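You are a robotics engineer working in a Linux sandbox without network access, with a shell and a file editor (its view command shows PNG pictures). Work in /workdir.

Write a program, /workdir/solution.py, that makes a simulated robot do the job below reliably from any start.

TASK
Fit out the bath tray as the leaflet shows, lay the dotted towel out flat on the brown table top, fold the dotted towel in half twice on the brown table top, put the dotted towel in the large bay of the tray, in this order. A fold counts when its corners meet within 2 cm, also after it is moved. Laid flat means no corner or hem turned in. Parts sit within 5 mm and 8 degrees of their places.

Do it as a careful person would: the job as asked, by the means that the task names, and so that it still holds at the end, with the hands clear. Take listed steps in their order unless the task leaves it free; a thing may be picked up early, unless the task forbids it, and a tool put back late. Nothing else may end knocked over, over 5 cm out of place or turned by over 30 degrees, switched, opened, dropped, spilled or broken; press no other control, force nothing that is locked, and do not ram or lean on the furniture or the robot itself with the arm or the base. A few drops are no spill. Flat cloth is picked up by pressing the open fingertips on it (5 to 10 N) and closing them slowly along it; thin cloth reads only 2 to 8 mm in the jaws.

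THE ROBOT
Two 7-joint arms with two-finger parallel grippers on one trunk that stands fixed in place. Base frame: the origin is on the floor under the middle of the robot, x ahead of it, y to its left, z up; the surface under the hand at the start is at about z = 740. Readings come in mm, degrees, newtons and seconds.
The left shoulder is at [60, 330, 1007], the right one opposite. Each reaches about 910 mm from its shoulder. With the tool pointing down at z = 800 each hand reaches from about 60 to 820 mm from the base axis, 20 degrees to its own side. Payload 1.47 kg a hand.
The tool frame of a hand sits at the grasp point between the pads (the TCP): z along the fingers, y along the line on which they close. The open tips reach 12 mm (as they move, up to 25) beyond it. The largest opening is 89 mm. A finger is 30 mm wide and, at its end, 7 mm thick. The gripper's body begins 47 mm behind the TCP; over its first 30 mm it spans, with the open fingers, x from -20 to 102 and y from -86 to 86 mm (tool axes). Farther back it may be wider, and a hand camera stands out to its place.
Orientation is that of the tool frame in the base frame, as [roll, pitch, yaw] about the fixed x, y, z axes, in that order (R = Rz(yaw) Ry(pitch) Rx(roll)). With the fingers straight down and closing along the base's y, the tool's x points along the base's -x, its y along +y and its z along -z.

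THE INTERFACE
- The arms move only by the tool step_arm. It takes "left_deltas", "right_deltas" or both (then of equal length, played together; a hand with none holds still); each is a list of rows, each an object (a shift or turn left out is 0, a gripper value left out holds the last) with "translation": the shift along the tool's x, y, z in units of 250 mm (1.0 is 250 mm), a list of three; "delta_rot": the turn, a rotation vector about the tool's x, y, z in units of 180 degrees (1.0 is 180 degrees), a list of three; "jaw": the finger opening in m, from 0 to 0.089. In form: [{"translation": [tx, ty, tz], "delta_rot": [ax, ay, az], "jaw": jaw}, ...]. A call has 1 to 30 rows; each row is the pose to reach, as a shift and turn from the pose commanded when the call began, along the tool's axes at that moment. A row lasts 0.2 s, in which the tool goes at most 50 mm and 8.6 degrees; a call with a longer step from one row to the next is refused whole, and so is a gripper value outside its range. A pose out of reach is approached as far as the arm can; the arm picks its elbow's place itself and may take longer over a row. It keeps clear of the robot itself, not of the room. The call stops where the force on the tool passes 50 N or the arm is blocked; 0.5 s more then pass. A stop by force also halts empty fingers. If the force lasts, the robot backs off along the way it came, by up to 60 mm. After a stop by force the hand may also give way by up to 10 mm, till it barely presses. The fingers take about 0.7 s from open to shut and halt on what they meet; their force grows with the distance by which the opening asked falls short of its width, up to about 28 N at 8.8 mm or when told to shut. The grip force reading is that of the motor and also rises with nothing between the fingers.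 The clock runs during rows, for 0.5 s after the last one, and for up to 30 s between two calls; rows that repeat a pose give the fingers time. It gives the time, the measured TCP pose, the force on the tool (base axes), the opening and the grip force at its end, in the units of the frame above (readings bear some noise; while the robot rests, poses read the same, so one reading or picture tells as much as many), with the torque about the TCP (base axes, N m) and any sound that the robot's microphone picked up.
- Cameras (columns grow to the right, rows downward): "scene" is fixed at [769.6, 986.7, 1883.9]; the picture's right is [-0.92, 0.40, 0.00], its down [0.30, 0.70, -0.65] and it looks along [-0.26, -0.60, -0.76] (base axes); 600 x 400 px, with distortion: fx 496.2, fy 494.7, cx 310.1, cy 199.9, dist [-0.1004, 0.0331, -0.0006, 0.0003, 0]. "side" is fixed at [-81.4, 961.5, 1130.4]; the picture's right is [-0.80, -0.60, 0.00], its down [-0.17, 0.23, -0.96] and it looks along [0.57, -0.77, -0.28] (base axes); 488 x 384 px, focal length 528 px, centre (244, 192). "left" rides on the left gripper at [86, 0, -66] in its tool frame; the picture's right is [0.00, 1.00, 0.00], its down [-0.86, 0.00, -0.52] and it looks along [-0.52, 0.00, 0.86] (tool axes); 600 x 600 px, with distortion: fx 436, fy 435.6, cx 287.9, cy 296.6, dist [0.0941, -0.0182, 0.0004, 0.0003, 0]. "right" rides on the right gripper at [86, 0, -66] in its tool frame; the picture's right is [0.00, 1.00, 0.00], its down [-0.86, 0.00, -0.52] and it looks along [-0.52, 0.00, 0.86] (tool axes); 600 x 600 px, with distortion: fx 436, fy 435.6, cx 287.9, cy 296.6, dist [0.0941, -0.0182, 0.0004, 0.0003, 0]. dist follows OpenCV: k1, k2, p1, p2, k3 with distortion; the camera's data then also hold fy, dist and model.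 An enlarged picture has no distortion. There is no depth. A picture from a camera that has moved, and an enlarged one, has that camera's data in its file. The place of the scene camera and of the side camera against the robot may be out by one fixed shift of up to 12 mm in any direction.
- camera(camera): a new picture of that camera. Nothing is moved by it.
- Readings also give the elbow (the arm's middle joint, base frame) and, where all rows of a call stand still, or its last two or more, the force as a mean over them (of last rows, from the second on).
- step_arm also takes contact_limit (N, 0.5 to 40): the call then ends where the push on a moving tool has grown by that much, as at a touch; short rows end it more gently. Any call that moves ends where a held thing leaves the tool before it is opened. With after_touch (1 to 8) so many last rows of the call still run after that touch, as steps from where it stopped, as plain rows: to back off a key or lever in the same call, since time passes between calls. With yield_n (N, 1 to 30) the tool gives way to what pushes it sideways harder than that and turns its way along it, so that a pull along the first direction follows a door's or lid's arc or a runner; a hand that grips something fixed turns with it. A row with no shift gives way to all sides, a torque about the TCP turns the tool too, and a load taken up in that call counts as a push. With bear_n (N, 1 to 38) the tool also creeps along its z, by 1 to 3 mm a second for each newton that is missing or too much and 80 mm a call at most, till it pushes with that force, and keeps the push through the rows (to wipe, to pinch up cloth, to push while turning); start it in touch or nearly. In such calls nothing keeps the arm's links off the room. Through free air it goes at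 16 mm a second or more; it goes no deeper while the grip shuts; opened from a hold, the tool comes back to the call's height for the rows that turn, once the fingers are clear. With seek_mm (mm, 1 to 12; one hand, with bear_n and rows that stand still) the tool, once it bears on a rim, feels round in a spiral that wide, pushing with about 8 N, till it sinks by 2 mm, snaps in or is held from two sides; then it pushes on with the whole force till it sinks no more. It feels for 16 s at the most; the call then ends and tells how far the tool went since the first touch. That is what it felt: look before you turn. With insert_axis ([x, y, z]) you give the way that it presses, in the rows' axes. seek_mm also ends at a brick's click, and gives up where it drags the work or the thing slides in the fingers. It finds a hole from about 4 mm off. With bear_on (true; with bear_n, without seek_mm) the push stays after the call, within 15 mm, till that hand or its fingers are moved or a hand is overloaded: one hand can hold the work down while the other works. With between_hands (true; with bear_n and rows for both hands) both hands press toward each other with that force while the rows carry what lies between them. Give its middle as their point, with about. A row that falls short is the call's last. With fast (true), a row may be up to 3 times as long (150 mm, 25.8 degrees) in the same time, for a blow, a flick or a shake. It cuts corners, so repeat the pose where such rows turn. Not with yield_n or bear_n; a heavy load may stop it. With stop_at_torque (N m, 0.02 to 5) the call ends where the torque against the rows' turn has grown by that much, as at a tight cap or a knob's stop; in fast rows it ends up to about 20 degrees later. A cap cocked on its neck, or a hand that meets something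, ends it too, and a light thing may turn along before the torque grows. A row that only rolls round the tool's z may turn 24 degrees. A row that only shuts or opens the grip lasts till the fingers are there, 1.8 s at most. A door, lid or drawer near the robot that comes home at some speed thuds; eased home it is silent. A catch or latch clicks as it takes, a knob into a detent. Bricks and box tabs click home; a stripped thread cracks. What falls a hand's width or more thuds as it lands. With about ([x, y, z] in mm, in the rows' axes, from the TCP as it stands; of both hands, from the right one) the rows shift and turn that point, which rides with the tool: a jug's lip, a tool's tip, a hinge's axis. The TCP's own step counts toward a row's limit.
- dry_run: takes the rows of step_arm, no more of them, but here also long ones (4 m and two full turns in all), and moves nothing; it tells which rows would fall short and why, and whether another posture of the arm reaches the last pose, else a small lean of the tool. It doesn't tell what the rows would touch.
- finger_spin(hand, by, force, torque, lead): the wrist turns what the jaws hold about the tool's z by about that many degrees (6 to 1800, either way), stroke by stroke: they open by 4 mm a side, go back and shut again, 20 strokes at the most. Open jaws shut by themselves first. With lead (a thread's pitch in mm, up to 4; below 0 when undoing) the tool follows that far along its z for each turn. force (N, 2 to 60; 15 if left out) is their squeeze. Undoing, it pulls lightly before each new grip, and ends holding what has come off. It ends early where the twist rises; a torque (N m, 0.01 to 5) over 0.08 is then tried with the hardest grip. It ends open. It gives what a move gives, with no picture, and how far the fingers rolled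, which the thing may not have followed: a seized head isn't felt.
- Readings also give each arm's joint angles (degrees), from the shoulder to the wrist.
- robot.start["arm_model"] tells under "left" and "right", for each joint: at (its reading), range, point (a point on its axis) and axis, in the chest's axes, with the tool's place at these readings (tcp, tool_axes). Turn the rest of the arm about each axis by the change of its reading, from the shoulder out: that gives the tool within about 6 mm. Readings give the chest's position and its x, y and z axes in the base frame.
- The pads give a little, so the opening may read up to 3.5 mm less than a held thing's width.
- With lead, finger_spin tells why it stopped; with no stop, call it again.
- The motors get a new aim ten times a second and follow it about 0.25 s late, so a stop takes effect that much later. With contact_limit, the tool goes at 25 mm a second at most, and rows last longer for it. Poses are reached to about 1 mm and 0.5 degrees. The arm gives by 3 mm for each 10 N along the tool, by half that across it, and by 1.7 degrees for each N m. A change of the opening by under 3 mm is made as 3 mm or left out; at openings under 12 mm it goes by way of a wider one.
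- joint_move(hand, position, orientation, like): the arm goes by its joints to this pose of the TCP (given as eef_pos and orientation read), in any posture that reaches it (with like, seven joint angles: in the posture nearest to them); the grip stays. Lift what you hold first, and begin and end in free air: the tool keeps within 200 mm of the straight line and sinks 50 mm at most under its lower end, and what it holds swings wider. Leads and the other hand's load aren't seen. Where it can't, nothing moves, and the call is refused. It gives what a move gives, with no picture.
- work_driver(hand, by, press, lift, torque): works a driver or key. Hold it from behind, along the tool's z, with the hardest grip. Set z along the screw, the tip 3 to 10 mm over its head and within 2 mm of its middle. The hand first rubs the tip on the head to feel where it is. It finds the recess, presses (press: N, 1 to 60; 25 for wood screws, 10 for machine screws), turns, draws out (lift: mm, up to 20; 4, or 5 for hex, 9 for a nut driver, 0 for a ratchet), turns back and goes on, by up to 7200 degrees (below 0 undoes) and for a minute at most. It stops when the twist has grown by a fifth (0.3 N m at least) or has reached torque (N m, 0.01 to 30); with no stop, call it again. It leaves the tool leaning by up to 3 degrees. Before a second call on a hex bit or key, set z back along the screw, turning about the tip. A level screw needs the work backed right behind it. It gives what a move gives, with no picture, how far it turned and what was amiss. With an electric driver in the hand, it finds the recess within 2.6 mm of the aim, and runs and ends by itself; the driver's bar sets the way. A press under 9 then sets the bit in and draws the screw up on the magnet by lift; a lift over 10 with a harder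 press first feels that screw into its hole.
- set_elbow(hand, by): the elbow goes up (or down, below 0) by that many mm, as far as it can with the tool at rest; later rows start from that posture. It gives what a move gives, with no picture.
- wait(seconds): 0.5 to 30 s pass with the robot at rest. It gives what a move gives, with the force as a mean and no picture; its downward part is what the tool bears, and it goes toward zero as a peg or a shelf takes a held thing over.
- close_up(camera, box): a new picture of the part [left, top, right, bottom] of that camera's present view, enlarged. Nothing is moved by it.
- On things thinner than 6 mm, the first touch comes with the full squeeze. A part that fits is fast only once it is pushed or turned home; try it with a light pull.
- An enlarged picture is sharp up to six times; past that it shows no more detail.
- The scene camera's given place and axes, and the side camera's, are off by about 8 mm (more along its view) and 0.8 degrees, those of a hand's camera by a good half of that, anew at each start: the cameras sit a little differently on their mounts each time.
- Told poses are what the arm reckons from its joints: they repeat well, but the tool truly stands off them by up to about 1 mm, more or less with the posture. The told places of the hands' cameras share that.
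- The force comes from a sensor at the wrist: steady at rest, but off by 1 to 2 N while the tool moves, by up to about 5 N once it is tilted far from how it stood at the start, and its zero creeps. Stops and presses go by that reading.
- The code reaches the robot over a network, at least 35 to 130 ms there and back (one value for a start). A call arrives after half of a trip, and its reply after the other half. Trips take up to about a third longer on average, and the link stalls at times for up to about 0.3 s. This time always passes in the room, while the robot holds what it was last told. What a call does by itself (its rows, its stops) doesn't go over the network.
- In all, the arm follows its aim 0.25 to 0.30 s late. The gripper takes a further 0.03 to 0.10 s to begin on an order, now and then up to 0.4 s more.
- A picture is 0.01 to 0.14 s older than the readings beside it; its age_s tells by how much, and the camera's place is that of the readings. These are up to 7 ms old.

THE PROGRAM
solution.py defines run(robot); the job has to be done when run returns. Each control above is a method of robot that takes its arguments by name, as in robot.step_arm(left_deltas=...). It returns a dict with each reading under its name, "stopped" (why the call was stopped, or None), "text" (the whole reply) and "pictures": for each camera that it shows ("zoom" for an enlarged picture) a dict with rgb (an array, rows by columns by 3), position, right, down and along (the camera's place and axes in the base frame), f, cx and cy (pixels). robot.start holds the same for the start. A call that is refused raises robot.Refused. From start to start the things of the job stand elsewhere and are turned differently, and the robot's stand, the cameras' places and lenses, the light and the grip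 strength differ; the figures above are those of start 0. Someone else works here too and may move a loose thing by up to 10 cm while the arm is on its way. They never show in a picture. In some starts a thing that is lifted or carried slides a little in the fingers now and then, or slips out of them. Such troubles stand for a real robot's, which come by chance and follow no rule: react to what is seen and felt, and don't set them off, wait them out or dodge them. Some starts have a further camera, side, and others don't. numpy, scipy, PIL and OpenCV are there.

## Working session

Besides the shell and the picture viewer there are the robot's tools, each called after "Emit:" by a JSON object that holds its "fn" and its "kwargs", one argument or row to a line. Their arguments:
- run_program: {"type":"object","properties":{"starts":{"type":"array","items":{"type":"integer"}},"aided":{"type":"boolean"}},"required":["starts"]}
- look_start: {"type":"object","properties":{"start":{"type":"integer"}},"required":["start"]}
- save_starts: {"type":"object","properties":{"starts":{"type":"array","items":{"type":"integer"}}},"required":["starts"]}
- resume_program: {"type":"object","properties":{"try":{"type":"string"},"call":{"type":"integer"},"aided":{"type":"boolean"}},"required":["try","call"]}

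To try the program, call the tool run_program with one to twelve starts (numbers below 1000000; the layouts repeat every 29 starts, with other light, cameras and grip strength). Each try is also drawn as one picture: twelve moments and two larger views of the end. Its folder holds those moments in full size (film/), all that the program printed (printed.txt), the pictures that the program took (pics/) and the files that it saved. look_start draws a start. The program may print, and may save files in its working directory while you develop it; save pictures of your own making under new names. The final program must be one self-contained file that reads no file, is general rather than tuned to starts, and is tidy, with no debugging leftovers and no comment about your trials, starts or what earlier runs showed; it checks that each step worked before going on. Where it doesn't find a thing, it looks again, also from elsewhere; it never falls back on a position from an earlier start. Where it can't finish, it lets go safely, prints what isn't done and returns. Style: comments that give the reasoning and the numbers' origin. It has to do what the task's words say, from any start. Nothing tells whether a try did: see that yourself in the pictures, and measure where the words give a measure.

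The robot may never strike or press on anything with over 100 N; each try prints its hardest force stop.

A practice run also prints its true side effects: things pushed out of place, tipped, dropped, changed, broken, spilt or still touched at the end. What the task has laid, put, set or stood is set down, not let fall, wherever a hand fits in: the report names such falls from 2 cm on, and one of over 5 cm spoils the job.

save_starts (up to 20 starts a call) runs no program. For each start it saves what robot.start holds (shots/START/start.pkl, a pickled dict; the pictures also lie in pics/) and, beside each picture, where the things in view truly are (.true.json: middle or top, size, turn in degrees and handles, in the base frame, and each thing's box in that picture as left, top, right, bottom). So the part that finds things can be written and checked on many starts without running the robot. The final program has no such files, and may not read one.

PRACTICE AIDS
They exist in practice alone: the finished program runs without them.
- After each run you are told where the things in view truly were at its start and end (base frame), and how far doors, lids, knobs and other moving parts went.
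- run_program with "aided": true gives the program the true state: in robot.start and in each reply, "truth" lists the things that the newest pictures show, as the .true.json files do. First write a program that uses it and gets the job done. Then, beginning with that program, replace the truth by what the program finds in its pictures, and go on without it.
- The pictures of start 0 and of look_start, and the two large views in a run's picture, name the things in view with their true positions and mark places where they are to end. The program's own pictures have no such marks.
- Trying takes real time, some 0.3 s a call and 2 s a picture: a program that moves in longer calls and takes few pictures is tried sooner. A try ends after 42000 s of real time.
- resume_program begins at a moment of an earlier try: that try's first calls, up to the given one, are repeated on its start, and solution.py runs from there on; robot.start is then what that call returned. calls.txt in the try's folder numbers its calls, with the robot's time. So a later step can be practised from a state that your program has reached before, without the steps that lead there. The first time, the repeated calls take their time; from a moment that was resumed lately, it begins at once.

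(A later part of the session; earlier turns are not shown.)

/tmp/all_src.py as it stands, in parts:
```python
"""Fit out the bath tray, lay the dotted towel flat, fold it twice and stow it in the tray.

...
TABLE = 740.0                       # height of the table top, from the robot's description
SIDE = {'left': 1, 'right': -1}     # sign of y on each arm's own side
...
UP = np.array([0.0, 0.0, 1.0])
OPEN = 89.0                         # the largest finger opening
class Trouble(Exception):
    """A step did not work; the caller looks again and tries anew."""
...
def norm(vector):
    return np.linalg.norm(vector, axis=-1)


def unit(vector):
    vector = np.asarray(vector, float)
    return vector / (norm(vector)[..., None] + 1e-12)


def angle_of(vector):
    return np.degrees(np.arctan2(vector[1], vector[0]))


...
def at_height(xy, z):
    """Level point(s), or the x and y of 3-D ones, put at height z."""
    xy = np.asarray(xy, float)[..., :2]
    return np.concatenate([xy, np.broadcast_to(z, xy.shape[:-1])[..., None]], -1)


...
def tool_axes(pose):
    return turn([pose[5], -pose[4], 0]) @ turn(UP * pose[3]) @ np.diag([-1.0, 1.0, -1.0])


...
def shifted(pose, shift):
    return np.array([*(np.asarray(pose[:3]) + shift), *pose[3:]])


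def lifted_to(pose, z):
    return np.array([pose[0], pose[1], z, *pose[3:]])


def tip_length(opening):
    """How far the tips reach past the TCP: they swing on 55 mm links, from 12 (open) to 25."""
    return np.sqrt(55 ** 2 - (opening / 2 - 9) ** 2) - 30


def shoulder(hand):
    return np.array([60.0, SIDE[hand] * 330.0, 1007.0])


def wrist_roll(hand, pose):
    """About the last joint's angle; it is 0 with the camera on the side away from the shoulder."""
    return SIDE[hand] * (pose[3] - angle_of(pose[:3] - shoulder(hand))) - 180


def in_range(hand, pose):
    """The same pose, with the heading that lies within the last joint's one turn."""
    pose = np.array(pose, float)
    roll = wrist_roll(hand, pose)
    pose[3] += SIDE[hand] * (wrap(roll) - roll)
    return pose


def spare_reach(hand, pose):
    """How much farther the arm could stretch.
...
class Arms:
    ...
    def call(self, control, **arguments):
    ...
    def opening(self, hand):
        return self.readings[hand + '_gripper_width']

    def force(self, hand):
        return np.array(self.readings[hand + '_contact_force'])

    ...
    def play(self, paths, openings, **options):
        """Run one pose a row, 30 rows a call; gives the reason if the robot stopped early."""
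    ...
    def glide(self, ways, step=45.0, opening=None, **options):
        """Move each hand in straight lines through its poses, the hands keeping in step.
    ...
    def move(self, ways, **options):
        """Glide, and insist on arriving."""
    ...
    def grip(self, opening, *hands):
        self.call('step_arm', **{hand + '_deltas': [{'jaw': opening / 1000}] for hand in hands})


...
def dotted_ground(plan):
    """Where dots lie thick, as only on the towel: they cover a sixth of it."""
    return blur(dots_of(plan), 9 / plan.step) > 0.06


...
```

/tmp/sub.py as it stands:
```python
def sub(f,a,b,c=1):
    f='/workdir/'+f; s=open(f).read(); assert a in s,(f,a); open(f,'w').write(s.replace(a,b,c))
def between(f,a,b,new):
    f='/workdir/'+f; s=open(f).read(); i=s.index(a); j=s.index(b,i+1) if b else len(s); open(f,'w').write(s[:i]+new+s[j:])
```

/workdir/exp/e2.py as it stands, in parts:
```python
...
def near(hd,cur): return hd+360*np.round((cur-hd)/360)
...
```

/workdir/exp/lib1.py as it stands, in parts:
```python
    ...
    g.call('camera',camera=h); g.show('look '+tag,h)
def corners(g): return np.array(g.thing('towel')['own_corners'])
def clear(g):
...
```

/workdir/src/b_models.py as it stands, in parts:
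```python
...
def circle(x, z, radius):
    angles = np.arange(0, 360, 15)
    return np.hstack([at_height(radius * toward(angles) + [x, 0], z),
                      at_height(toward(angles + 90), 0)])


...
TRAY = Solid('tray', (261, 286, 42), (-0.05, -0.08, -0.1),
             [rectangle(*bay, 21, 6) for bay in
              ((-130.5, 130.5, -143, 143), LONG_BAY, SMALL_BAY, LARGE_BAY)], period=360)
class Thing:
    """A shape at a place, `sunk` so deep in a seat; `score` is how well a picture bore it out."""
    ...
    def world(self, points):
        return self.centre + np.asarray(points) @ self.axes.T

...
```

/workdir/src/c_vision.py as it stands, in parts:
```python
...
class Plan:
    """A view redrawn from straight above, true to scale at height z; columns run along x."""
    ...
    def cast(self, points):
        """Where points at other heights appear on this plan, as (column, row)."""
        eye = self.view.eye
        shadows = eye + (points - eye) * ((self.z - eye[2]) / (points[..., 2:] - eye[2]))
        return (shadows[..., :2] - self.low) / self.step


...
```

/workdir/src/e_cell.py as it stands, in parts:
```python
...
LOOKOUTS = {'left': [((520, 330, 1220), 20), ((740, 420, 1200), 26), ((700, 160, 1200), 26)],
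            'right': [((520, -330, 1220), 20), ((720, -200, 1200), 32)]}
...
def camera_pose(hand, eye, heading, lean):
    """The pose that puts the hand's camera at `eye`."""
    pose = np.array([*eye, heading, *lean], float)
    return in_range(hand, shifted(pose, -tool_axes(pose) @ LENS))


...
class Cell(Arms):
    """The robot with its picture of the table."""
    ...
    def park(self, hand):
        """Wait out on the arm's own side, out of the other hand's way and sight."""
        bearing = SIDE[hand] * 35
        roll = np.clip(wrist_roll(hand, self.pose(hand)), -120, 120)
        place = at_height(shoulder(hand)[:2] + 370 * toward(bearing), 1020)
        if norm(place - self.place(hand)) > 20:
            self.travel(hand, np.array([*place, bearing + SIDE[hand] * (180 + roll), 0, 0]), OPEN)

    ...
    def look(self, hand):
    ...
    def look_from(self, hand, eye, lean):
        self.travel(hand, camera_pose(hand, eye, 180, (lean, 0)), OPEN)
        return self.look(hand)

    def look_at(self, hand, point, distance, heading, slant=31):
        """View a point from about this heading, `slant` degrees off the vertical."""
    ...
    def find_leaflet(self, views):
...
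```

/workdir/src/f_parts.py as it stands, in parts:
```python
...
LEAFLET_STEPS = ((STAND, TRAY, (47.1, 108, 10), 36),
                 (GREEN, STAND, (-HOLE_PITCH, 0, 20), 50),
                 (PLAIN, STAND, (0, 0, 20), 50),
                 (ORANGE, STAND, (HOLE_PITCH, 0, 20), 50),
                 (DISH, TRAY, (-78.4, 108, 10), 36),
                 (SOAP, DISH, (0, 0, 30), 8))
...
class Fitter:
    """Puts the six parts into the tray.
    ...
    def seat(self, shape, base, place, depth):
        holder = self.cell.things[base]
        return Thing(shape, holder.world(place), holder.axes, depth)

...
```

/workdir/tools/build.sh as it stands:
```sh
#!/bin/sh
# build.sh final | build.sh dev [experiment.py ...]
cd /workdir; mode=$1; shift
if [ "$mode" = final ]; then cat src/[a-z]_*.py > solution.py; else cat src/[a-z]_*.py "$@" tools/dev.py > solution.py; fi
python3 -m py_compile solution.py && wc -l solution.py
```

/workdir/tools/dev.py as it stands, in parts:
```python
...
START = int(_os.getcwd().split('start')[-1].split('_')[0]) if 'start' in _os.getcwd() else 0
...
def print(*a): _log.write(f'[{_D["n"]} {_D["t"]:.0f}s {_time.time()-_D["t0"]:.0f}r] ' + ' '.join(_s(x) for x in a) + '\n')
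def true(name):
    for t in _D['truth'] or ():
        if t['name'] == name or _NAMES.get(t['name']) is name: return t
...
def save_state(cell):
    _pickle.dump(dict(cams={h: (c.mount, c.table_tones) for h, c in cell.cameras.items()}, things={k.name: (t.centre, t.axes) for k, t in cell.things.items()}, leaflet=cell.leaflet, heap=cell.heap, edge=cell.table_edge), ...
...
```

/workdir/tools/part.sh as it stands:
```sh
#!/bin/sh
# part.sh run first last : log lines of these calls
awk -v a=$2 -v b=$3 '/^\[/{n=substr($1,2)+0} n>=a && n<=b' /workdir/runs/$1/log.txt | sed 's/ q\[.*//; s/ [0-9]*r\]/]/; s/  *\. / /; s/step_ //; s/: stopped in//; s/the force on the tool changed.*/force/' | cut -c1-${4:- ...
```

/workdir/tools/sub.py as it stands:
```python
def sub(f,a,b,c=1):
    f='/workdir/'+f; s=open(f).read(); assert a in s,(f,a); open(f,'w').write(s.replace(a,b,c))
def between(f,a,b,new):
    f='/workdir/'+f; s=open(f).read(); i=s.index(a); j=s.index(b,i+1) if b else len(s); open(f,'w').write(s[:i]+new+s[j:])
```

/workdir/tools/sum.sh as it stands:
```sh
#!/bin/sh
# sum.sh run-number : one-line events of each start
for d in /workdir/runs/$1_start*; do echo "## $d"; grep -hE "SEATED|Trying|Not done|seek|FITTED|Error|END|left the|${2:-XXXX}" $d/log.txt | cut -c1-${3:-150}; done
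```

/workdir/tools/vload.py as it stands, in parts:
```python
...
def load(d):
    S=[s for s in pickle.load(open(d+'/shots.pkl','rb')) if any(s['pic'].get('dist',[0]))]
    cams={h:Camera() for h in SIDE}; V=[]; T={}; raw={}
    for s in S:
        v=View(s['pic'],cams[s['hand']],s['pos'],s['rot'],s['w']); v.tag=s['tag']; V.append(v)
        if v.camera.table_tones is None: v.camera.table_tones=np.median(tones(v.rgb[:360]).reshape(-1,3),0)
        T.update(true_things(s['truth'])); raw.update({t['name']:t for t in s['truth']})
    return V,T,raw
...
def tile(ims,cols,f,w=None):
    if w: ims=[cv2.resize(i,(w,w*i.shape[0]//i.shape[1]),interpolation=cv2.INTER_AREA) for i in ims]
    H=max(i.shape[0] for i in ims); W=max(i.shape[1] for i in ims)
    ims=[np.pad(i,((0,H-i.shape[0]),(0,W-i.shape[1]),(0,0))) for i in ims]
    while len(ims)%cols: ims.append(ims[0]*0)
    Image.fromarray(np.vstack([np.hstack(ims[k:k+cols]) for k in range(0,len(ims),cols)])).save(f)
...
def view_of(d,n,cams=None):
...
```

```bash
cd /workdir
cat > /tmp/t4.py <<'EOF'
import json,glob,numpy as np,pickle
L={}
for s in range(29):
    T={}
    for f in glob.glob(f'/workdir/shots/{s}/pics/*.true.json'):
        j=json.load(open(f)); j=j if isinstance(j,list) else j.get('things',j)
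        for t in j: T[t['name']]=t
    L[s]=T
    e=T['brown table top']['top'][0]-345; ty=T['brown table top']['top'][1]-157
    if 'leaflet' not in T: print(s,e,ty,'?'); continue
    l=T['leaflet']; a=np.radians(l['yaw']+90); u=np.array([np.cos(a),np.sin(a)]); v=np.array([-u[1],u[0]])
    c=np.array(l['centre'][:2])-u*96.5
    print(s,int(e),int(ty),'foot rel',(c-210*v-[e,ty]).round().astype(int),(c+210*v-[e,ty]).round().astype(int))
pickle.dump(L,open('/workdir/tools/layouts.pkl','wb'))
EOF
python3 /tmp/t4.py
```

```text
0 295 -107 foot rel [ 359 -164] [388 255]
1 345.0 -157.0 ?
2 195 -107 foot rel [437  -9] [415 411]
3 345.0 -207.0 ?
4 395.0 -257.0 ?
5 345.0 -257.0 ?
6 345.0 -307.0 ?
7 395 -257 foot rel [ 426 -147] [390 272]
8 395.0 -157.0 ?
9 395 -157 foot rel [ 327 -175] [363 244]
10 245 -257 foot rel [383 -88] [361 332]
11 395.0 -207.0 ?
12 395.0 -157.0 ?
13 395.0 -307.0 ?
14 295.0 -207.0 ?
15 345.0 -157.0 ?
16 245 -157 foot rel [ 403 -157] [330 257]
17 395.0 -207.0 ?
18 345.0 -157.0 ?
19 395.0 -257.0 ?
20 345 -207 foot rel [ 398 -129] [457 287]
21 395.0 -307.0 ?
22 395.0 -307.0 ?
23 395.0 -257.0 ?
24 395.0 -157.0 ?
25 345.0 -207.0 ?
26 295 -207 foot rel [ 482 -177] [352 223]
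27 295.0 -307.0 ?
28 395.0 -157.0 ?
```

```bash
cd /workdir && cat > exp/tlib.py <<'EOF'


# ---- experiment helpers (aided)
def fast(cell, hand, way, opening=None):
    way = np.vstack([cell.pose(hand), way]); path = []
    for a, b in zip(way, way[1:]):
        n = int(max(norm((b - a)[:3]) / 110, (abs(b[3] - a[3]) + norm((b - a)[4:])) / 20)) + 1
        path += list(np.linspace(a, b, n + 1)[1:]) + [b]
    return cell.play({hand: path}, [opening] * len(path), fast=True)
def quick_setup(cell):
    cell.move({hand: lifted_to(cell.pose(hand), 1100) for hand in SIDE}, opening=OPEN)
    T = {}
    for hand in sorted(SIDE, key=lambda hand: SIDE[hand] * cell.place(hand)[1]):
        eye, lean = LOOKOUTS[hand][0]
        pose = camera_pose(hand, eye, 180, (lean, 0))
        cell.call('joint_move', hand=hand, position=pose[:3].tolist(), orientation=Rotation.from_matrix(tool_axes(pose)).as_euler('xyz', degrees=True).tolist(), like=[0, -20, 0, 90, 0, 70, 0])
    views = []
    for hand in SIDE:
        views.append(cell.look(hand)); T.update({t['name']: t for t in _D['truth']})
    for hand in SIDE:
        views.append(cell.look_from(hand, *LOOKOUTS[hand][-1])); T.update({t['name']: t for t in _D['truth']})
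    cell.things[TRAY] = Thing(TRAY, T['cypress bath tray']['centre'], np.eye(3))
    cell.table_edge = edge = cell.things[TRAY].centre[0] - 180; ty = cell.things[TRAY].centre[1] + 143
    cell.find_leaflet(views)
    for shape, base, place, depth in LEAFLET_STEPS: cell.things[shape] = Fitter(cell).seat(shape, base, place, depth)
    cell.park('right')
    for t in sorted((t for n, t in T.items() if n in _NAMES and 'tray' not in n), key=lambda t: -t['size'][2]):
        c = np.array(t['centre'])
        if c[0] > edge + 400 or c[1] > ty + 680 or norm(c[:2] - (60, 330)) > 712: continue
        p = min((in_range('left', [*c[:2], t['foot_top_z'][1] + (3 if t['size'][2] < 80 else -20), t['yaw'] + k, 0, 0]) for k in (90, 270)), key=lambda p: abs(wrist_roll('left', p)))
        fast(cell, 'left', [lifted_to(p, 940), p], t['size'][0] + 20); cell.grip(0, 'left')
        q = np.array([max(edge - 110, 120), 700, 940, p[3] + 50, 0, 0])
        fast(cell, 'left', [lifted_to(p, 940), q]); cell.grip(80, 'left')
    save_state(cell); print('CLEARED')
def corners(): return np.array(true('dotted towel')['own_corners'])
def leaning(hand, pose):
    pose = np.array(pose, float); out = unit((pose[:3] - shoulder(hand))[:2])
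    while spare_reach(hand, pose) < 14 and norm(pose[4:]) < 50: pose[4:] += 2 * out
    return pose
def P(hand, xy, z, heading, lean=(0, 0)): return leaning(hand, in_range(hand, [*xy[:2], z, heading, *lean]))
def pinch(cell, spots, w=44, press=2.2):
    """spots: hand -> (xy, heading)"""
    poses = {h: in_range(h, [*xy, TABLE + tip_length(w), hd, 0, 0]) for h, (xy, hd) in spots.items()}
    cell.move({h: [shifted(p, 130 * UP), shifted(p, 22 * UP)] for h, p in poses.items()}, opening=w)
    for h, p in poses.items():
        cell.glide({h: shifted(p, -4 * UP)}, step=3.5, contact_limit=3)
        p[2] = cell.place(h)[2] - press + 0.3 * max(cell.force(h)[2], 0)
    ws = [w, w, *np.arange(w - 6, 0, -6), 0, 0, 0]
    paths = {h: [shifted(p, (tip_length(max(v + 5, 6) if k > 1 else w) - tip_length(w) + 0.2 * (k % 2)) * UP) for k, v in enumerate(ws)] for h, p in poses.items()}
    cell.play(paths, ws)
    cell.move({h: shifted(p, 25 * UP) for h, p in poses.items()}, step=15)
    print('PINCH', {h: cell.opening(h) for h in poses})
    for h in poses: cell.look(h)
    return all(cell.opening(h) > 0.7 for h in poses)
def release(cell, shifts, w=50):
    cell.grip(w, *shifts)
    cell.move({h: [shifted(cell.pose(h), [*s, 12]), shifted(cell.pose(h), [*s, 110])] for h, s in shifts.items()}, step=35)
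def top(cell, hand, xy, tag, dist=440):
    v = cell.look_at(hand, at_height(np.add(xy[:2], [-50, 0]), TABLE), dist, 180, 12)
    t = true('dotted towel'); print('TOP', tag, v, t and t['own_corners'], t and t['lies_open'], t and t.get('top_z'))
    return v
def corner_spot(c, e1, e2, a, reach, w=44):
    d = np.cos(np.radians(a)) * e2 + np.sin(np.radians(a)) * e1; n = np.cos(np.radians(a)) * e1 - np.sin(np.radians(a)) * e2
    return c[:2] + d * (reach - w / 2) + 13 * (1 - a / 45) * n, angle_of(d)
def take_tip(cell, hand, i, towards, reach=42):
    for k in range(3):
        c = corners()[i][:2]; d = unit(towards[:2] - c)
        xy = c + d * (reach + 8 * k - 24)
        hd = min((angle_of(d) + s for s in (90, -90)), key=lambda hd: abs(wrist_roll(hand, in_range(hand, [*xy, 765, hd, 0, 0])) + 40))
        if pinch(cell, {hand: (xy, hd)}, 48): return
        release(cell, {hand: (0, 0)})
    raise Trouble('no grip')
def stretch(cell, x, y, z, heading, lo, hi):
    cell.move({h: P(h, (x, y + SIDE[h] * lo / 2), z, SIDE[h] * heading) for h in SIDE})
    cell.glide({h: P(h, (x, y + SIDE[h] * hi / 2), z, SIDE[h] * heading) for h in SIDE}, step=5, contact_limit=2.5)
    d = cell.place('left')[1] - cell.place('right')[1]
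    print('STRETCHED', d, {h: cell.opening(h) for h in SIDE}); cell.call('camera', camera='scene')
    return d
EOF
cat > exp/t1.py <<'EOF'
def flatten(cell, reach):
    edge = cell.table_edge; ty = cell.things[TRAY].centre[1] + 143; y0 = ty + 260; xl = max(edge + 150, 380)
    top(cell, 'left', (edge + 200, ty + 200), 'heap'); cell.park('left')
    take_tip(cell, 'right', 3, np.array(true('dotted towel')['centre']), reach)
    hd = cell.pose('right')[3]
    cell.move({'right': [shifted(cell.pose('right'), [40, 0, 150]), P('right', (xl, y0 + 60), 1215, -180)]})
    cell.move({'right': [P('right', (xl, y0 - 40), 1080, -180), P('right', (xl, y0 - 200), 960, -180)]}, step=35)
    top(cell, 'left', (xl, y0 + 130), 'trail', 330)
    take_tip(cell, 'left', 1, cell.place('right'), reach)
    xs = max(edge - 10, 250)
    d = stretch(cell, xs + 40, y0, 1050, 180, 350, 470) - 10
    cell.move({h: [P(h, (x, y0 + SIDE[h] * d / 2), z, 180) for x, z in ((xs, 1010), (xs + 110, 870), (edge + 255, 800))] for h in SIDE}, step=35)
    release(cell, {'left': (0, 0)})
    top(cell, 'left', (edge + 150, y0 + 80), 'triangle', 400)
    c = corners()
    take_tip(cell, 'left', 0, c[0][:2] + unit((c[1] - c[0])[:2]) + unit((c[3] - c[0])[:2]), reach)
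    d = stretch(cell, xs + 60, y0, 1100, 110, 270, 400) - 10
    cell.move({h: [P(h, (x, y0 + SIDE[h] * d / 2), z, SIDE[h] * 110) for x, z in ((xs - 30, 1060), (xs + 70, 880), (edge + 235, 790), (edge + 290, 772))] for h in SIDE}, step=35)
    for h in SIDE: cell.look(h)
    release(cell, {h: (12, 8 * SIDE[h]) for h in SIDE})
    cell.move({'right': P('right', (edge + 150, ty - 30), 950, -90)})
    top(cell, 'left', (edge + 160, y0), 'flat')
def fold1(cell, a, reach):
    c = corners()[:, :2]; near = c[np.argsort(c[:, 0])[:2]]; near = dict(zip(('right', 'left'), near[np.argsort(near[:, 1])]))
    e1 = unit(near['left'] - near['right']); e2 = np.array([e1[1], -e1[0]])
    S = {h: corner_spot(near[h], -SIDE[h] * e1, e2, a, reach) for h in SIDE}
    pinch(cell, {h: (xy, d + 90 * SIDE[h]) for h, (xy, d) in S.items()})
    way = {h: [P(h, xy + e2 * s * (280 - 2 * (xy - near[h]) @ e2 - 8), z, d + SIDE[h] * (90 + s * 1.4 * a)) for s, z in ((.15, 835), (.5, 880), (.85, 825), (1, 775))] for h, (xy, d) in S.items()}
    cell.move(way, step=28)
    for h in SIDE: cell.look(h)
    release(cell, {h: 12 * e2 for h in SIDE})
    ty = cell.things[TRAY].centre[1] + 143
    cell.move({'right': P('right', (cell.table_edge + 150, ty - 100), 950, -90)})
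    mid = (near['left'] + near['right']) / 2 + 210 * e2
    top(cell, 'left', mid, 'fold1', 380)
    return mid, e1
def fold2(cell, mid, e1, reach):
    xy = mid + e1 * (175 - reach + 24)
    pinch(cell, {'left': (xy, angle_of(e1) + 90)}, 48)
    cell.move({'left': [P('left', xy - e1 * s * (350 - 2 * (reach - 24) - 12), z, angle_of(e1) + 90) for s, z in ((.15, 850), (.5, 905), (.85, 835), (1, 779))]}, step=28)
    cell.look('left'); release(cell, {'left': -12 * e1})
    top(cell, 'left', mid - 87 * e1, 'fold2', 330); cell.park('left')
def stow(cell, mid, e1, reach):
    xy = mid - e1 * (reach - 24)
    pinch(cell, {'right': (xy, angle_of(e1) + 90)}, 48)
    bay = cell.things[TRAY].world([0, -30, 0]); hd = cell.pose('right')[3]
    cell.move({'right': [P('right', xy - 40 * e1, 900, hd), P('right', xy - 90 * e1, 1060, hd), P('right', bay + [-85, 0, 0], 1060, -270), P('right', bay + [-95, 0, 0], 960, -270)]}, step=35)
    cell.call('camera', camera='scene')
    cell.move({'right': [P('right', bay + [dx, 0, 0], z, -270) for dx, z in ((-70, 915), (20, 820), (80, 785))]}, step=20)
    release(cell, {'right': (5, 0)}, 44)
    top(cell, 'right', bay, 'stowed', 330)
VAR = {0: (42, 45, 40, 36), 2: (42, 0, 32, 44), 10: (34, 45, 32, 28), 24: (34, 0, 24, 36), 7: (42, 20, 32, 44), 20: (34, 0, 18, 28), 26: (48, 45, 44, 36), 22: (38, 0, 40, 44)}
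def run(robot):
    cell = Cell(robot); quick_setup(cell)
    r0, a, r1, r2 = VAR[START]
    flatten(cell, r0)
    mid, e1 = fold1(cell, a, r1)
    fold2(cell, mid, e1, r2)
    stow(cell, mid, e1, 40)
EOF
cat > tools/tops.py <<'EOF'
#!/usr/bin/env python3
"""tops.py out cellw tags(comma) rundirs... : one row per run of the tagged top views, rectified"""
import re
exec(open('/workdir/tools/vload.py').read())
out,w,tags=sys.argv[1],int(sys.argv[2]),sys.argv[3].split(','); cols=int(os.environ.get('COLS',len(tags))); ims=[]
for d in sys.argv[4:]:
    d=os.path.basename(d); L=re.findall(r'TOP (\S+) view(\d+)',open(f'/workdir/runs/{d}/log.txt').read())
    for tag in tags:
        ns=[int(n) for t,n in L if t==tag or tag=='all']
        if not ns and tag!='all': ims.append(np.zeros((w,w,3),np.uint8))
        for n in ns if 'COLS' in os.environ else ns[-1:]:
            v=view_of(d,n); t=v.raw.get('dotted towel')
            if t: c=np.array(t['centre'][:2])
            else:
                p=Plan(v,v.eye[:2]-400,v.eye[:2]+400,743,1.5); m=dotted_ground(p); c=np.median(p.xy[m],0) if m.any() else v.eye[:2]
            R=float(os.environ.get('R',230 if tag in('flat','triangle','trail','heap','all') else 200 if tag=='fold1' else 140))
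            p=Plan(v,c-R,c+R-.01,743,2*R/w); im=np.ascontiguousarray(np.clip(p.rgb*1.15,0,255).astype(np.uint8).transpose(1,0,2)[::-1,::-1])
            for k,q in enumerate(t['own_corners'] if t else []):
                x,y=p.cast(np.array(q,float)); cv2.circle(im,(int(w-y),int(w-x)),2,(255,0,0),-1); cv2.putText(im,str(k),(int(w-y)+4,int(w-x)-4),0,.4,(255,255,0))
            cv2.putText(im,f'{d[4:]} {tag} v{n}',(2,11),0,.4,(0,255,0)); ims.append(im)
tile(ims,cols,out)
EOF
chmod +x tools/tops.py; tools/build.sh dev exp/tlib.py exp/t1.py
```

```text
1488 solution.py
```

Emit:
{"fn": "run_program", "kwargs": {
  "starts": [0,2,7,10,20,22,24,26],
  "aided": true
}}

```text
start 0: the program ran to its end; ended at 115 s after 48 calls; force stops 0; side effects: bt rack on the floor; bt shampoo on the floor; bt body on the floor; bt soap on the floor; bt dish broken; tenugui is still touched; picture: runs/010_start0/film.png
truly, at the start (base frame, mm): bottle stand middle [387.0, 312.0, 765.0], turned 120.0 degrees; small shampoo bottle middle [572.0, 503.0, 785.0], turned -98.0 degrees; small conditioner bottle middle [422.0, 605.0, 785.0], turned 71.0 degrees; small body wash bottle middle [437.0, 496.0, 785.0], turned 69.0 degrees; blue soap dish middle [529.0, 281.0, 765.0], turned 45.0 degrees; yuzu soap middle [503.0, 422.0, 753.0], turned 2.0 degrees; dotted towel middle [505.0, 148.0, 762.0], its own corners [[503.0, 128.0, 741.0], [618.0, 114.0, 748.0], [429.0, 98.0, 772.0], [340.0, 139.0, 741.0]], 22% lying open; brown table top top [640.0, 50.0, 740.0], turned -90.0 degrees; large bay of the tray top [475.0, -280.0, 746.0], turned -90.0 degrees; leaflet middle [765.0, -68.0, 873.0], turned -94.0 degrees; cypress bath tray middle [475.0, -250.0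, 761.0], turned -90.0 degrees
truly, at the end (base frame, mm): bottle stand middle [136.0, 493.0, 26.0], turned 168.0 degrees; small shampoo bottle middle [-590.0, 36.0, 16.0], turned -142.0 degrees; small conditioner bottle middle [422.0, 605.0, 785.0], turned 71.0 degrees; small body wash bottle middle [297.0, 689.0, 16.0], turned 14.0 degrees; blue soap dish middle [-7800.0, 2601.0, -59975.0], turned 91.0 degrees; yuzu soap middle [174.0, 699.0, 13.0], turned 40.0 degrees; dotted towel middle [329.0, 221.0, 960.0], its own corners [[389.0, 180.0, 791.0], [315.0, 341.0, 819.0], [276.0, 182.0, 892.0], [322.0, 4.0, 1029.0]], 27% lying open; brown table top top [640.0, 50.0, 740.0], turned -90.0 degrees; large bay of the tray top [475.0, -280.0, 746.0], turned -90.0 degrees; cypress bath tray middle [475.0, -250.0, 761.0], turned -90.0 degrees
EXC

start 2: the program ran to its end; ended at 163 s after 72 calls; force stops 0; side effects: bt rack on the floor; bt shampoo on the floor; bt conditioner on the floor; bt body on the floor; bt soap was dropped, not set down; bt shampoo was dropped, not set down; picture: runs/010_start2/film.png
truly, at the start (base frame, mm): bottle stand middle [430.0, 383.0, 765.0], turned 119.0 degrees; small shampoo bottle middle [240.0, 450.0, 785.0], turned 43.0 degrees; small conditioner bottle middle [472.0, 263.0, 785.0], turned 93.0 degrees; small body wash bottle middle [322.0, 480.0, 785.0], turned 105.0 degrees; blue soap dish middle [708.0, 456.0, 765.0], turned -17.0 degrees; yuzu soap middle [423.0, 525.0, 753.0], turned -126.0 degrees; dotted towel middle [379.0, 52.0, 763.0], its own corners [[408.0, 62.0, 741.0], [503.0, 31.0, 752.0], [308.0, -28.0, 781.0], [230.0, 4.0, 741.0]], 23% lying open; brown table top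 top [540.0, 50.0, 740.0], turned -90.0 degrees; large bay of the tray top [375.0, -280.0, 746.0], turned -90.0 degrees; cypress bath tray middle [375.0, -250.0, 761.0], turned -90.0 degrees; leaflet middle [717.0, 99.0, 873.0], turned -87.0 degrees
truly, at the end (base frame, mm): bottle stand middle [116.0, 694.0, 25.0], turned -177.0 degrees; small shampoo bottle middle [190.0, 672.0, 16.0], turned -156.0 degrees; small conditioner bottle middle [89.0, 832.0, 16.0], turned 22.0 degrees; small body wash bottle middle [-82.0, 974.0, 16.0], turned -143.0 degrees; blue soap dish middle [708.0, 456.0, 765.0], turned -17.0 degrees; yuzu soap middle [125.0, 658.0, 63.0], turned -34.0 degrees; dotted towel middle [377.0, 173.0, 747.0], its own corners [[312.0, 121.0, 741.0], [244.0, 387.0, 741.0], [426.0, 227.0, 743.0], [463.0, 53.0, 744.0]], 55% lying open; brown table top top [540.0, 50.0, 740.0], turned -90.0 degrees; large bay of the tray top [375.0, -280.0, 746.0], turned -90.0 degrees; cypress bath tray middle [375.0, -250.0, 761.0], turned -90.0 degrees; leaflet middle [717.0, 99.0, 873.0], turned -87.0 degrees
EXC

start 7: the program ran to its end; ended at 97 s after 44 calls; force stops 0; side effects: bt conditioner on the floor; bt body on the floor; bt soap on the floor; bt dish broken; tenugui is still touched; bt conditioner was dropped, not set down; picture: runs/010_start7/film.png
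truly, at the start (base frame, mm): bottle stand middle [767.0, 445.0, 765.0], turned 135.0 degrees; small shampoo bottle middle [623.0, 425.0, 785.0], turned -60.0 degrees; small conditioner bottle middle [629.0, 133.0, 785.0], turned 141.0 degrees; small body wash bottle middle [724.0, 132.0, 785.0], turned 148.0 degrees; blue soap dish middle [531.0, 209.0, 765.0], turned 86.0 degrees; yuzu soap middle [486.0, 416.0, 753.0], turned 162.0 degrees; dotted towel middle [579.0, 29.0, 760.0], its own corners [[593.0, 45.0, 741.0], [706.0, -8.0, 757.0], [492.0, 23.0, 751.0], [407.0, 63.0, 743.0]], 24% lying open; brown table top top [740.0, -100.0, 740.0], turned -90.0 degrees; large bay of the tray top [575.0, -430.0, 746.0], turned -90.0 degrees; cypress bath tray middle [575.0, -400.0, 761.0], turned -90.0 degrees; leaflet middle [899.0, -186.0, 873.0], turned -85.0 degrees
truly, at the end (base frame, mm): bottle stand middle [767.0, 445.0, 765.0], turned 135.0 degrees; small shampoo bottle middle [623.0, 425.0, 785.0], turned -60.0 degrees; small conditioner bottle middle [-224.0, 1356.0, 16.0], turned -55.0 degrees; small body wash bottle middle [615.0, 842.0, 16.0], turned -67.0 degrees; blue soap dish middle [-7688.0, 2450.0, -59979.0], turned 129.0 degrees; yuzu soap middle [241.0, 769.0, 19.0], turned 128.0 degrees; dotted towel middle [411.0, 63.0, 964.0], its own corners [[410.0, 159.0, 975.0], [410.0, 145.0, 859.0], [355.0, -17.0, 785.0], [420.0, -150.0, 1034.0]], 25% lying open; brown table top top [740.0, -100.0, 740.0], turned -90.0 degrees; large bay of the tray top [575.0, -430.0, 746.0], turned -90.0 degrees; cypress bath tray middle [575.0, -400.0, 761.0], turned -90.0 degrees
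EXC

start 10: the program ran to its end; ended at 126 s after 59 calls; force stops 0; side effects: bt shampoo on the floor; bt conditioner on the floor; bt body on the floor; bt soap on the floor; tenugui is still touched; bt shampoo was dropped, not set down; picture: runs/010_start10/film.png
truly, at the start (base frame, mm): bottle stand middle [406.0, 431.0, 765.0], turned 99.0 degrees; small shampoo bottle middle [357.0, 284.0, 785.0], turned -132.0 degrees; small conditioner bottle middle [367.0, 171.0, 785.0], turned 108.0 degrees; small body wash bottle middle [614.0, 226.0, 785.0], turned 38.0 degrees; blue soap dish middle [747.0, 184.0, 765.0], turned -18.0 degrees; yuzu soap middle [534.0, 188.0, 753.0], turned -9.0 degrees; dotted towel middle [429.0, -46.0, 762.0], its own corners [[433.0, -50.0, 741.0], [547.0, -91.0, 749.0], [334.0, -64.0, 766.0], [267.0, -65.0, 741.0]], 23% lying open; brown table top top [590.0, -100.0, 740.0], turned -90.0 degrees; large bay of the tray top [425.0, -430.0, 746.0], turned -90.0 degrees; cypress bath tray middle [425.0, -400.0, 761.0], turned -90.0 degrees; leaflet middle [713.0, -130.0, 873.0], turned -87.0 degrees; folded blue t-shirt middle [422.0, 975.0, 771.0], turned -89.0 degrees; folded blue t-shirt middle [425.0, 980.0, 750.0], turned -91.0 degrees
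truly, at the end (base frame, mm): 
EXC

start 20: the program ran to its end; ended at 143 s after 63 calls; force stops 0; side effects: bt rack on the floor; bt shampoo on the floor; bt conditioner on the floor; bt body on the floor; bt soap on the floor; tenugui is still touched; picture: runs/010_start20/film.png
truly, at the start (base frame, mm): bottle stand middle [467.0, 221.0, 765.0], turned -10.0 degrees; small shampoo bottle middle [549.0, 373.0, 785.0], turned 178.0 degrees; small conditioner bottle middle [565.0, 451.0, 785.0], turned -113.0 degrees; small body wash bottle middle [636.0, 386.0, 785.0], turned 4.0 degrees; blue soap dish middle [754.0, 434.0, 765.0], turned 131.0 degrees; yuzu soap middle [716.0, 191.0, 753.0], turned 26.0 degrees; dotted towel middle [548.0, 5.0, 761.0], its own corners [[566.0, 15.0, 741.0], [676.0, -17.0, 753.0], [457.0, -33.0, 743.0], [377.0, 7.0, 741.0]], 23% lying open; brown table top top [690.0, -50.0, 740.0], turned -90.0 degrees; large bay of the tray top [525.0, -380.0, 746.0], turned -90.0 degrees; cypress bath tray middle [525.0, -350.0, 761.0], turned -90.0 degrees; leaflet middle [868.0, -141.0, 873.0], turned -98.0 degrees
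truly, at the end (base frame, mm): 
EXC

start 22: the program ran to its end; ended at 97 s after 43 calls; force stops 1, the hardest at 327 N; side effects: bt shampoo on the floor; bt body on the floor; bt dish broken; tenugui is still touched; picture: runs/010_start22/film.png
truly, at the start (base frame, mm): bottle stand middle [528.0, 181.0, 765.0], turned -92.0 degrees; small shampoo bottle middle [689.0, 30.0, 785.0], turned 103.0 degrees; small conditioner bottle middle [804.0, 296.0, 785.0], turned -24.0 degrees; small body wash bottle middle [537.0, 283.0, 785.0], turned -93.0 degrees; blue soap dish middle [497.0, 82.0, 765.0], turned 50.0 degrees; yuzu soap middle [689.0, 264.0, 753.0], turned 99.0 degrees; dotted towel middle [613.0, -132.0, 763.0], its own corners [[629.0, -132.0, 741.0], [741.0, -152.0, 752.0], [527.0, -165.0, 761.0], [445.0, -146.0, 742.0]], 22% lying open; brown table top top [740.0, -150.0, 740.0], turned -90.0 degrees; large bay of the tray top [575.0, -480.0, 746.0], turned -90.0 degrees; cypress bath tray middle [575.0, -450.0, 761.0], turned -90.0 degrees
truly, at the end (base frame, mm): 
EXC

start 24: the program ran to its end; ended at 205 s after 95 calls; force stops 0; side effects: bt rack on the floor; bt conditioner on the floor; bt body on the floor; bt soap on the floor; bt soap was dropped, not set down; bt conditioner was dropped, not set down; picture: runs/010_start24/film.png
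truly, at the start (base frame, mm): bottle stand middle [533.0, 400.0, 765.0], turned 122.0 degrees; small shampoo bottle middle [861.0, 359.0, 785.0], turned -18.0 degrees; small conditioner bottle middle [663.0, 379.0, 785.0], turned -130.0 degrees; small body wash bottle middle [695.0, 509.0, 785.0], turned 144.0 degrees; blue soap dish middle [818.0, 467.0, 765.0], turned 9.0 degrees; yuzu soap middle [636.0, 228.0, 753.0], turned 20.0 degrees; dotted towel middle [575.0, 48.0, 759.0], its own corners [[601.0, 49.0, 741.0], [673.0, -35.0, 752.0], [469.0, 57.0, 748.0], [416.0, 105.0, 741.0]], 25% lying open; brown table top top [740.0, 0.0, 740.0], turned -90.0 degrees; large bay of the tray top [575.0, -330.0, 746.0], turned -90.0 degrees; cypress bath tray middle [575.0, -300.0, 761.0], turned -90.0 degrees
truly, at the end (base frame, mm): bottle stand middle [-441.0, 858.0, 25.0], turned -54.0 degrees; small shampoo bottle middle [861.0, 359.0, 785.0], turned -18.0 degrees; small conditioner bottle middle [220.0, 754.0, 16.0], turned -130.0 degrees; small body wash bottle middle [484.0, 668.0, 16.0], turned -99.0 degrees; blue soap dish middle [818.0, 467.0, 765.0], turned 9.0 degrees; yuzu soap middle [284.0, 701.0, 13.0], turned 77.0 degrees; dotted towel middle [688.0, 148.0, 749.0], its own corners [[661.0, 272.0, 745.0], [557.0, 186.0, 741.0], [770.0, 178.0, 760.0], [746.0, -28.0, 769.0]], 34% lying open; brown table top top [740.0, 0.0, 740.0], turned -90.0 degrees; large bay of the tray top [575.0, -330.0, 746.0], turned -90.0 degrees; leaflet middle [969.0, -31.0, 873.0], turned -90.0 degrees; cypress bath tray middle [575.0, -300.0, 761.0], turned -90.0 degrees
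EXC

start 26: the program ran to its end; ended at 220 s after 79 calls; force stops 0; side effects: bt rack on the floor; bt shampoo on the floor; bt conditioner on the floor; bt body on the floor; bt soap on the floor; bath set leaflet is still touched; picture: runs/010_start26/film.png
truly, at the start (base frame, mm): bottle stand middle [401.0, 242.0, 765.0], turned -117.0 degrees; small shampoo bottle middle [460.0, 375.0, 785.0], turned 163.0 degrees; small conditioner bottle middle [631.0, 419.0, 785.0], turned 152.0 degrees; small body wash bottle middle [619.0, 313.0, 785.0], turned 110.0 degrees; blue soap dish middle [450.0, 474.0, 765.0], turned -14.0 degrees; yuzu soap middle [536.0, 279.0, 753.0], turned 129.0 degrees; dotted towel middle [477.0, 4.0, 762.0], its own corners [[489.0, 9.0, 741.0], [602.0, -14.0, 752.0], [402.0, -54.0, 767.0], [342.0, -68.0, 741.0]], 21% lying open; brown table top top [640.0, -50.0, 740.0], turned -90.0 degrees; large bay of the tray top [475.0, -380.0, 746.0], turned -90.0 degrees; cypress bath tray middle [475.0, -350.0, 761.0], turned -90.0 degrees; leaflet middle [804.0, -154.0, 873.0], turned -72.0 degrees
truly, at the end (base frame, mm): bottle stand middle [241.0, 518.0, 25.0], turned 94.0 degrees; small shampoo bottle middle [111.0, 567.0, 16.0], turned -153.0 degrees; small conditioner bottle middle [240.0, 622.0, 16.0], turned -151.0 degrees; small body wash bottle middle [193.0, 870.0, 16.0], turned 176.0 degrees; blue soap dish middle [450.0, 474.0, 765.0], turned -14.0 degrees; yuzu soap middle [184.0, 699.0, 13.0], turned 177.0 degrees; dotted towel middle [608.0, 54.0, 754.0], its own corners [[541.0, -52.0, 741.0], [623.0, 204.0, 750.0], [579.0, 137.0, 752.0], [608.0, -41.0, 769.0]], 23% lying open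; brown table top top [640.0, -50.0, 740.0], turned -90.0 degrees; large bay of the tray top [475.0, -380.0, 746.0], turned -90.0 degrees; leaflet middle [813.0, -154.0, 873.0], turned -74.0 degrees; cypress bath tray middle [475.0, -350.0, 761.0], turned -90.0 degrees
EXC
```

```bash
cd /workdir; tools/sum.sh 010 "PINCH|STRETCHED|Trouble|CLEARED" 110
```

```text
## /workdir/runs/010_start0
[30 62s 205r] CLEARED
[37 86s 381r] PINCH {right:2.5}
[46 112s 886r] PINCH {left:3.6}
    raise Trouble(f'the {hand} hand fell short')
<run_path>.Trouble: the right hand fell short
[48 115s 934r] END
## /workdir/runs/010_start10
[26 51s 170r] CLEARED
[33 74s 345r] PINCH {right:2.4}
[42 98s 751r] PINCH {left:0.0}
[49 110s 942r] PINCH {left:0.0}
[56 123s 1081r] PINCH {left:0.0}
    raise Trouble('no grip')
<run_path>.Trouble: no grip
[59 126s 1116r] END
## /workdir/runs/010_start2
[30 60s 193r] CLEARED
[37 86s 472r] PINCH {right:2.9}
[46 114s 970r] PINCH {left:3.1}
[49 117s 1018r] STRETCHED 336.1 {left:3.1,right:2.4}
[59 142s 1367r] PINCH {left:1.9}
[62 146s 1431r] STRETCHED 278.3 {left:1.9,right:2.4}
    raise Trouble(f'the {hand} hand fell short')
<run_path>.Trouble: the left hand fell short
[72 163s 1539r] END
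## /workdir/runs/010_start20
[30 63s 187r] CLEARED
[37 90s 449r] PINCH {right:2.4}
[46 114s 801r] PINCH {left:0.0}
[53 127s 969r] PINCH {left:0.0}
[60 140s 1088r] PINCH {left:0.0}
    raise Trouble('no grip')
<run_path>.Trouble: no grip
[63 143s 1125r] END
## /workdir/runs/010_start22
[30 59s 199r] CLEARED
[37 84s 362r] PINCH {right:2.9}
    raise Trouble(f'the {hand} hand fell short')
<run_path>.Trouble: the left hand fell short
[43 97s 565r] END
## /workdir/runs/010_start24
[26 48s 149r] CLEARED
[33 74s 369r] PINCH {right:2.5}
[42 95s 728r] PINCH {left:8.0}
[45 99s 790r] STRETCHED 340.4 {left:8.7,right:2.5}
[55 128s 1150r] PINCH {left:2.9}
[58 133s 1216r] STRETCHED 319.2 {left:2.9,right:2.5}
[72 163s 1515r] PINCH {left:0.0,right:2.9}
[86 189s 1641r] PINCH {left:0.0}
    raise Trouble(f'the {hand} hand fell short')
<run_path>.Trouble: the right hand fell short
[95 205s 1699r] END
## /workdir/runs/010_start26
[30 55s 186r] CLEARED
[37 84s 443r] PINCH {right:3.0}
[46 133s 1289r] PINCH {left:2.7}
[49 137s 1360r] STRETCHED 329.5 {left:3.0,right:3.0}
[59 179s 1980r] PINCH {left:2.3}
[62 183s 2042r] STRETCHED 251.1 {left:2.3,right:3.4}
[76 217s 2486r] PINCH {left:2.3,right:1.5}
    raise Trouble(f'the {hand} hand fell short')
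<run_path>.Trouble: the left hand fell short
[79 220s 2560r] END
## /workdir/runs/010_start7
[26 52s 180r] CLEARED
[33 74s 351r] PINCH {right:2.8}
[42 95s 740r] PINCH {left:3.2}
    raise Trouble(f'the {hand} hand fell short')
<run_path>.Trouble: the left hand fell short
[44 97s 786r] END
```

```bash
cd /workdir && p(){ awk -v a=$2 -v b=$3 '/^\[/{n=substr($1,2)+0} n>=a && n<=b && /^\[/' runs/$1/log.txt | sed 's/ [0-9]*r\]/]/; s/  *\. / /; s/step_ //' | cut -c1-230; }; p 010_start22 31 43; echo; p 010_start26 38 49; echo; p 010_start0 46 48; p 010_start7 44 44; echo; p 010_start10 38 42
```

```text
[31 65s] l20 [575.4,-106.8,1081.7,180.1,19.2,0.1] F[0.1,0.0,-0.2] w88.3 g0 q[-103,-44,117,59,30,78,28]
[32 65s]   look left view4
[32 65s] TOP heap view4 [[629.0,-132.0,741.0],[741.0,-152.0,752.0],[527.0,-165.0,761.0],[445.0,-146.0,742.0]] 0.2 801.0
[33 70s] l16 [365.7,542.9,1017.8,254.9,0.1,-0.2] F[-0.1,0.0,0.0] w88.3 g0 q[-66,-23,27,129,11,73,30]
[34 76s] r22 [458.6,-145.5,785.7,-85.2,0.1,0.1] F[0.1,0.2,-0.1] w47.5 g0 q[-13,16,37,135,-18,34,-57]
[35 78s] r8 [459.7,-145.5,764.8,-85.2,0.1,0.1] F[0.4,-0.1,0.6] w48.0 g1 q[-11,20,34,135,-22,31,-54]
[35 78s] stopped: stopped in row 8 (right hand): the force on the tool changed by as much as was asked; the 
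[36 83s] r12 [460.0,-144.5,766.4,-85.1,-0.1,-0.1] F[0.9,0.0,3.7] w2.9 g24 q[-11,20,35,134,-22,31,-54]
[37 84s] r2 [457.4,-144.9,786.0,-85.6,-0.1,-0.1] F[0.5,0.0,0.0] w2.9 g24 q[-13,16,37,135,-18,34,-57]
[37 84s] PINCH {right:2.9}
[38 84s]   look right view5
[39 88s] r19 [544.5,13.0,1214.7,-179.8,11.5,8.2] F[0.1,0.0,-0.9] w2.9 g23 q[13,24,38,52,-17,94,42]
[40 91s] r11 [544.1,-247.4,960.5,-180.4,-0.1,0.2] F[0.4,-0.1,-0.6] w2.9 g24 q[-20,5,30,113,-3,63,12]
[41 95s] l13 [504.6,82.6,973.1,180.2,18.9,0.2] F[0.0,0.0,0.5] w88.3 g0 q[-50,-19,78,125,13,43,22]
[42 95s]   look left view6
[42 95s] TOP trail view6 [[629.0,-132.0,741.0],[741.0,-152.0,752.0],[527.0,-165.0,761.0],[445.0,-146.0,742.0]] 0.2 801.0
[43 97s] l14 [658.2,-83.8,915.3,135.3,5.6,-0.0] F[0.1,-0.4,-0.1] w48.5 g0 q[-139,-67,155,24,20,86,-14]
[43 97s] Traceback (most recent call last):
[43 97s] END

[38 84s]   look right view5
[39 88s] r21 [446.3,115.6,1214.1,-180.2,7.8,8.6] F[0.0,0.0,-0.3] w3.0 g26 q[27,29,43,45,-23,100,58]
[40 91s] r11 [445.5,-146.5,959.7,-179.9,-0.0,0.3] F[-0.2,0.2,0.0] w3.0 g25 q[-11,-9,35,127,6,61,20]
[41 95s] l13 [403.4,183.6,972.9,180.0,19.2,-0.2] F[0.3,-0.4,-0.4] w88.9 g0 q[-29,-50,50,148,40,54,-5]
[42 95s]   look left view6
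[42 95s] TOP trail view6 [[496.0,79.0,755.0],[450.0,47.0,741.0],[398.0,-141.0,741.0],[454.0,-135.0,924.0]] 0.3 958.0
[43 98s] l8 [449.3,23.5,784.5,178.6,0.0,0.0] F[-0.3,0.3,-0.1] w48.6 g0 q[-84,-41,118,119,49,50,4]
[44 99s] l8 [449.6,23.3,773.5,178.6,0.2,0.1] F[-0.1,-0.6,2.5] w45.2 g1 q[-85,-42,120,119,50,49,3]
[44 99s] stopped: stopped in row 6 (left hand): the force on the tool changed by as much as was asked; the c
[45 132s] l12 [448.9,23.8,773.5,178.7,-0.3,0.3] F[-0.3,0.1,0.2] w5.3 g4 q[-85,-42,120,119,50,50,3]
[46 133s] l2 [449.6,22.9,796.7,178.9,-0.3,-0.1] F[-0.4,0.2,-0.3] w2.7 g26 q[-83,-40,116,119,48,52,5]
[46 133s] PINCH {left:2.7}
[47 133s]   look left view7
[48 136s] l8 [323.7,221.1,1049.3,179.7,0.3,-1.5] F[1.0,-21.3,-0.7] w3.4 g26 q[-30,-50,33,136,26,90,-8] r8 [322.6,-112.9,1051.8,-179.2,0.2,1.5] F[-1.1,21.5,0.3] w5.3 g26 q[-2,-34,31,129,18,81,21]
[49 137s] l14 [324.0,219.2,1049.1,179.7,0.2,-1.5] F[-0.4,-11.5,-0.8] w3.0 g26 q[-29,-50,33,136,26,89,-7] r14 [321.2,-110.3,1053.7,-179.1,0.4,2.3] F[0.2,11.9,-0.6] w3.0 g27 q[-1,-34,30,129,19,80,21]
[49 137s] stopped: stopped in row 3 (left hand): the force on the tool changed by as much as was asked; the c
[49 137s] STRETCHED 329.5 {left:3.0,right:3.0}

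[46 112s] l2 [426.2,137.2,790.9,185.6,0.2,0.4] F[0.2,-0.5,0.3] w3.6 g28 q[-73,-42,101,136,56,51,-6]
[46 112s] PINCH {left:3.6}
[47 112s]   look left view7
[48 115s] l8 [325.7,316.8,1048.7,179.2,-0.3,-2.4] F[-1.1,-34.4,0.5] w7.6 g28 q[-46,-52,30,138,25,92,-27] r8 [321.0,-6.8,1054.5,-179.7,0.6,2.3] F[1.0,34.2,-0.7] w6.1 g28 q[2,-20,41,118,15,76,38]
[48 115s] Traceback (most recent call last):
[48 115s] END
[44 97s] l8 [420.1,162.2,1052.9,178.1,0.9,-2.3] F[1.5,-36.4,-0.4] w4.8 g26 q[-88,33,128,120,-25,81,46] r8 [421.5,-152.2,1052.2,-177.3,0.2,2.0] F[-1.1,36.1,-0.1] w5.5 g27 q[-16,-20,35,119,13,77,12]
[44 97s] Traceback (most recent call last):
[44 97s] END

[38 86s]   look left view6
[38 86s] TOP trail view6 [[433.0,-50.0,741.0],[547.0,-91.0,749.0],[334.0,-64.0,766.0],[267.0,-65.0,741.0]] 0.2 803.0
[39 89s] l13 [538.1,-97.0,783.5,124.5,0.0,0.1] F[-0.5,0.4,0.0] w47.9 g0 q[-107,-56,133,79,43,62,-36]
[40 92s] l8 [538.7,-96.4,762.3,124.5,0.0,0.1] F[-0.5,0.3,1.0] w47.9 g0 q[-107,-58,134,80,44,61,-37]
[40 92s] stopped: stopped in row 8 (left hand): the force on the tool changed by as much as was asked; the c
[41 96s] l12 [538.8,-97.2,763.5,124.6,-0.0,-0.0] F[-0.5,0.6,3.3] w0.0 g21 q[-107,-59,134,79,44,61,-36]
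[42 98s] l2 [538.5,-96.8,784.4,124.6,-0.0,-0.0] F[0.2,0.5,0.6] w0.0 g21 q[-107,-57,133,79,44,63,-36]
[42 98s] PINCH {left:0.0}
```

```bash
cd /workdir && COLS=4 tools/tops.py /tmp/v/a.png 330 trail runs/010_* && tools/tops.py /tmp/v/b.png 330 triangle,flat runs/010_start{2,24,26}; ls runs/010_start24/pics | grep scene | grep png
```

```text
000_scene.png
060_scene.png
076_scene.png
```

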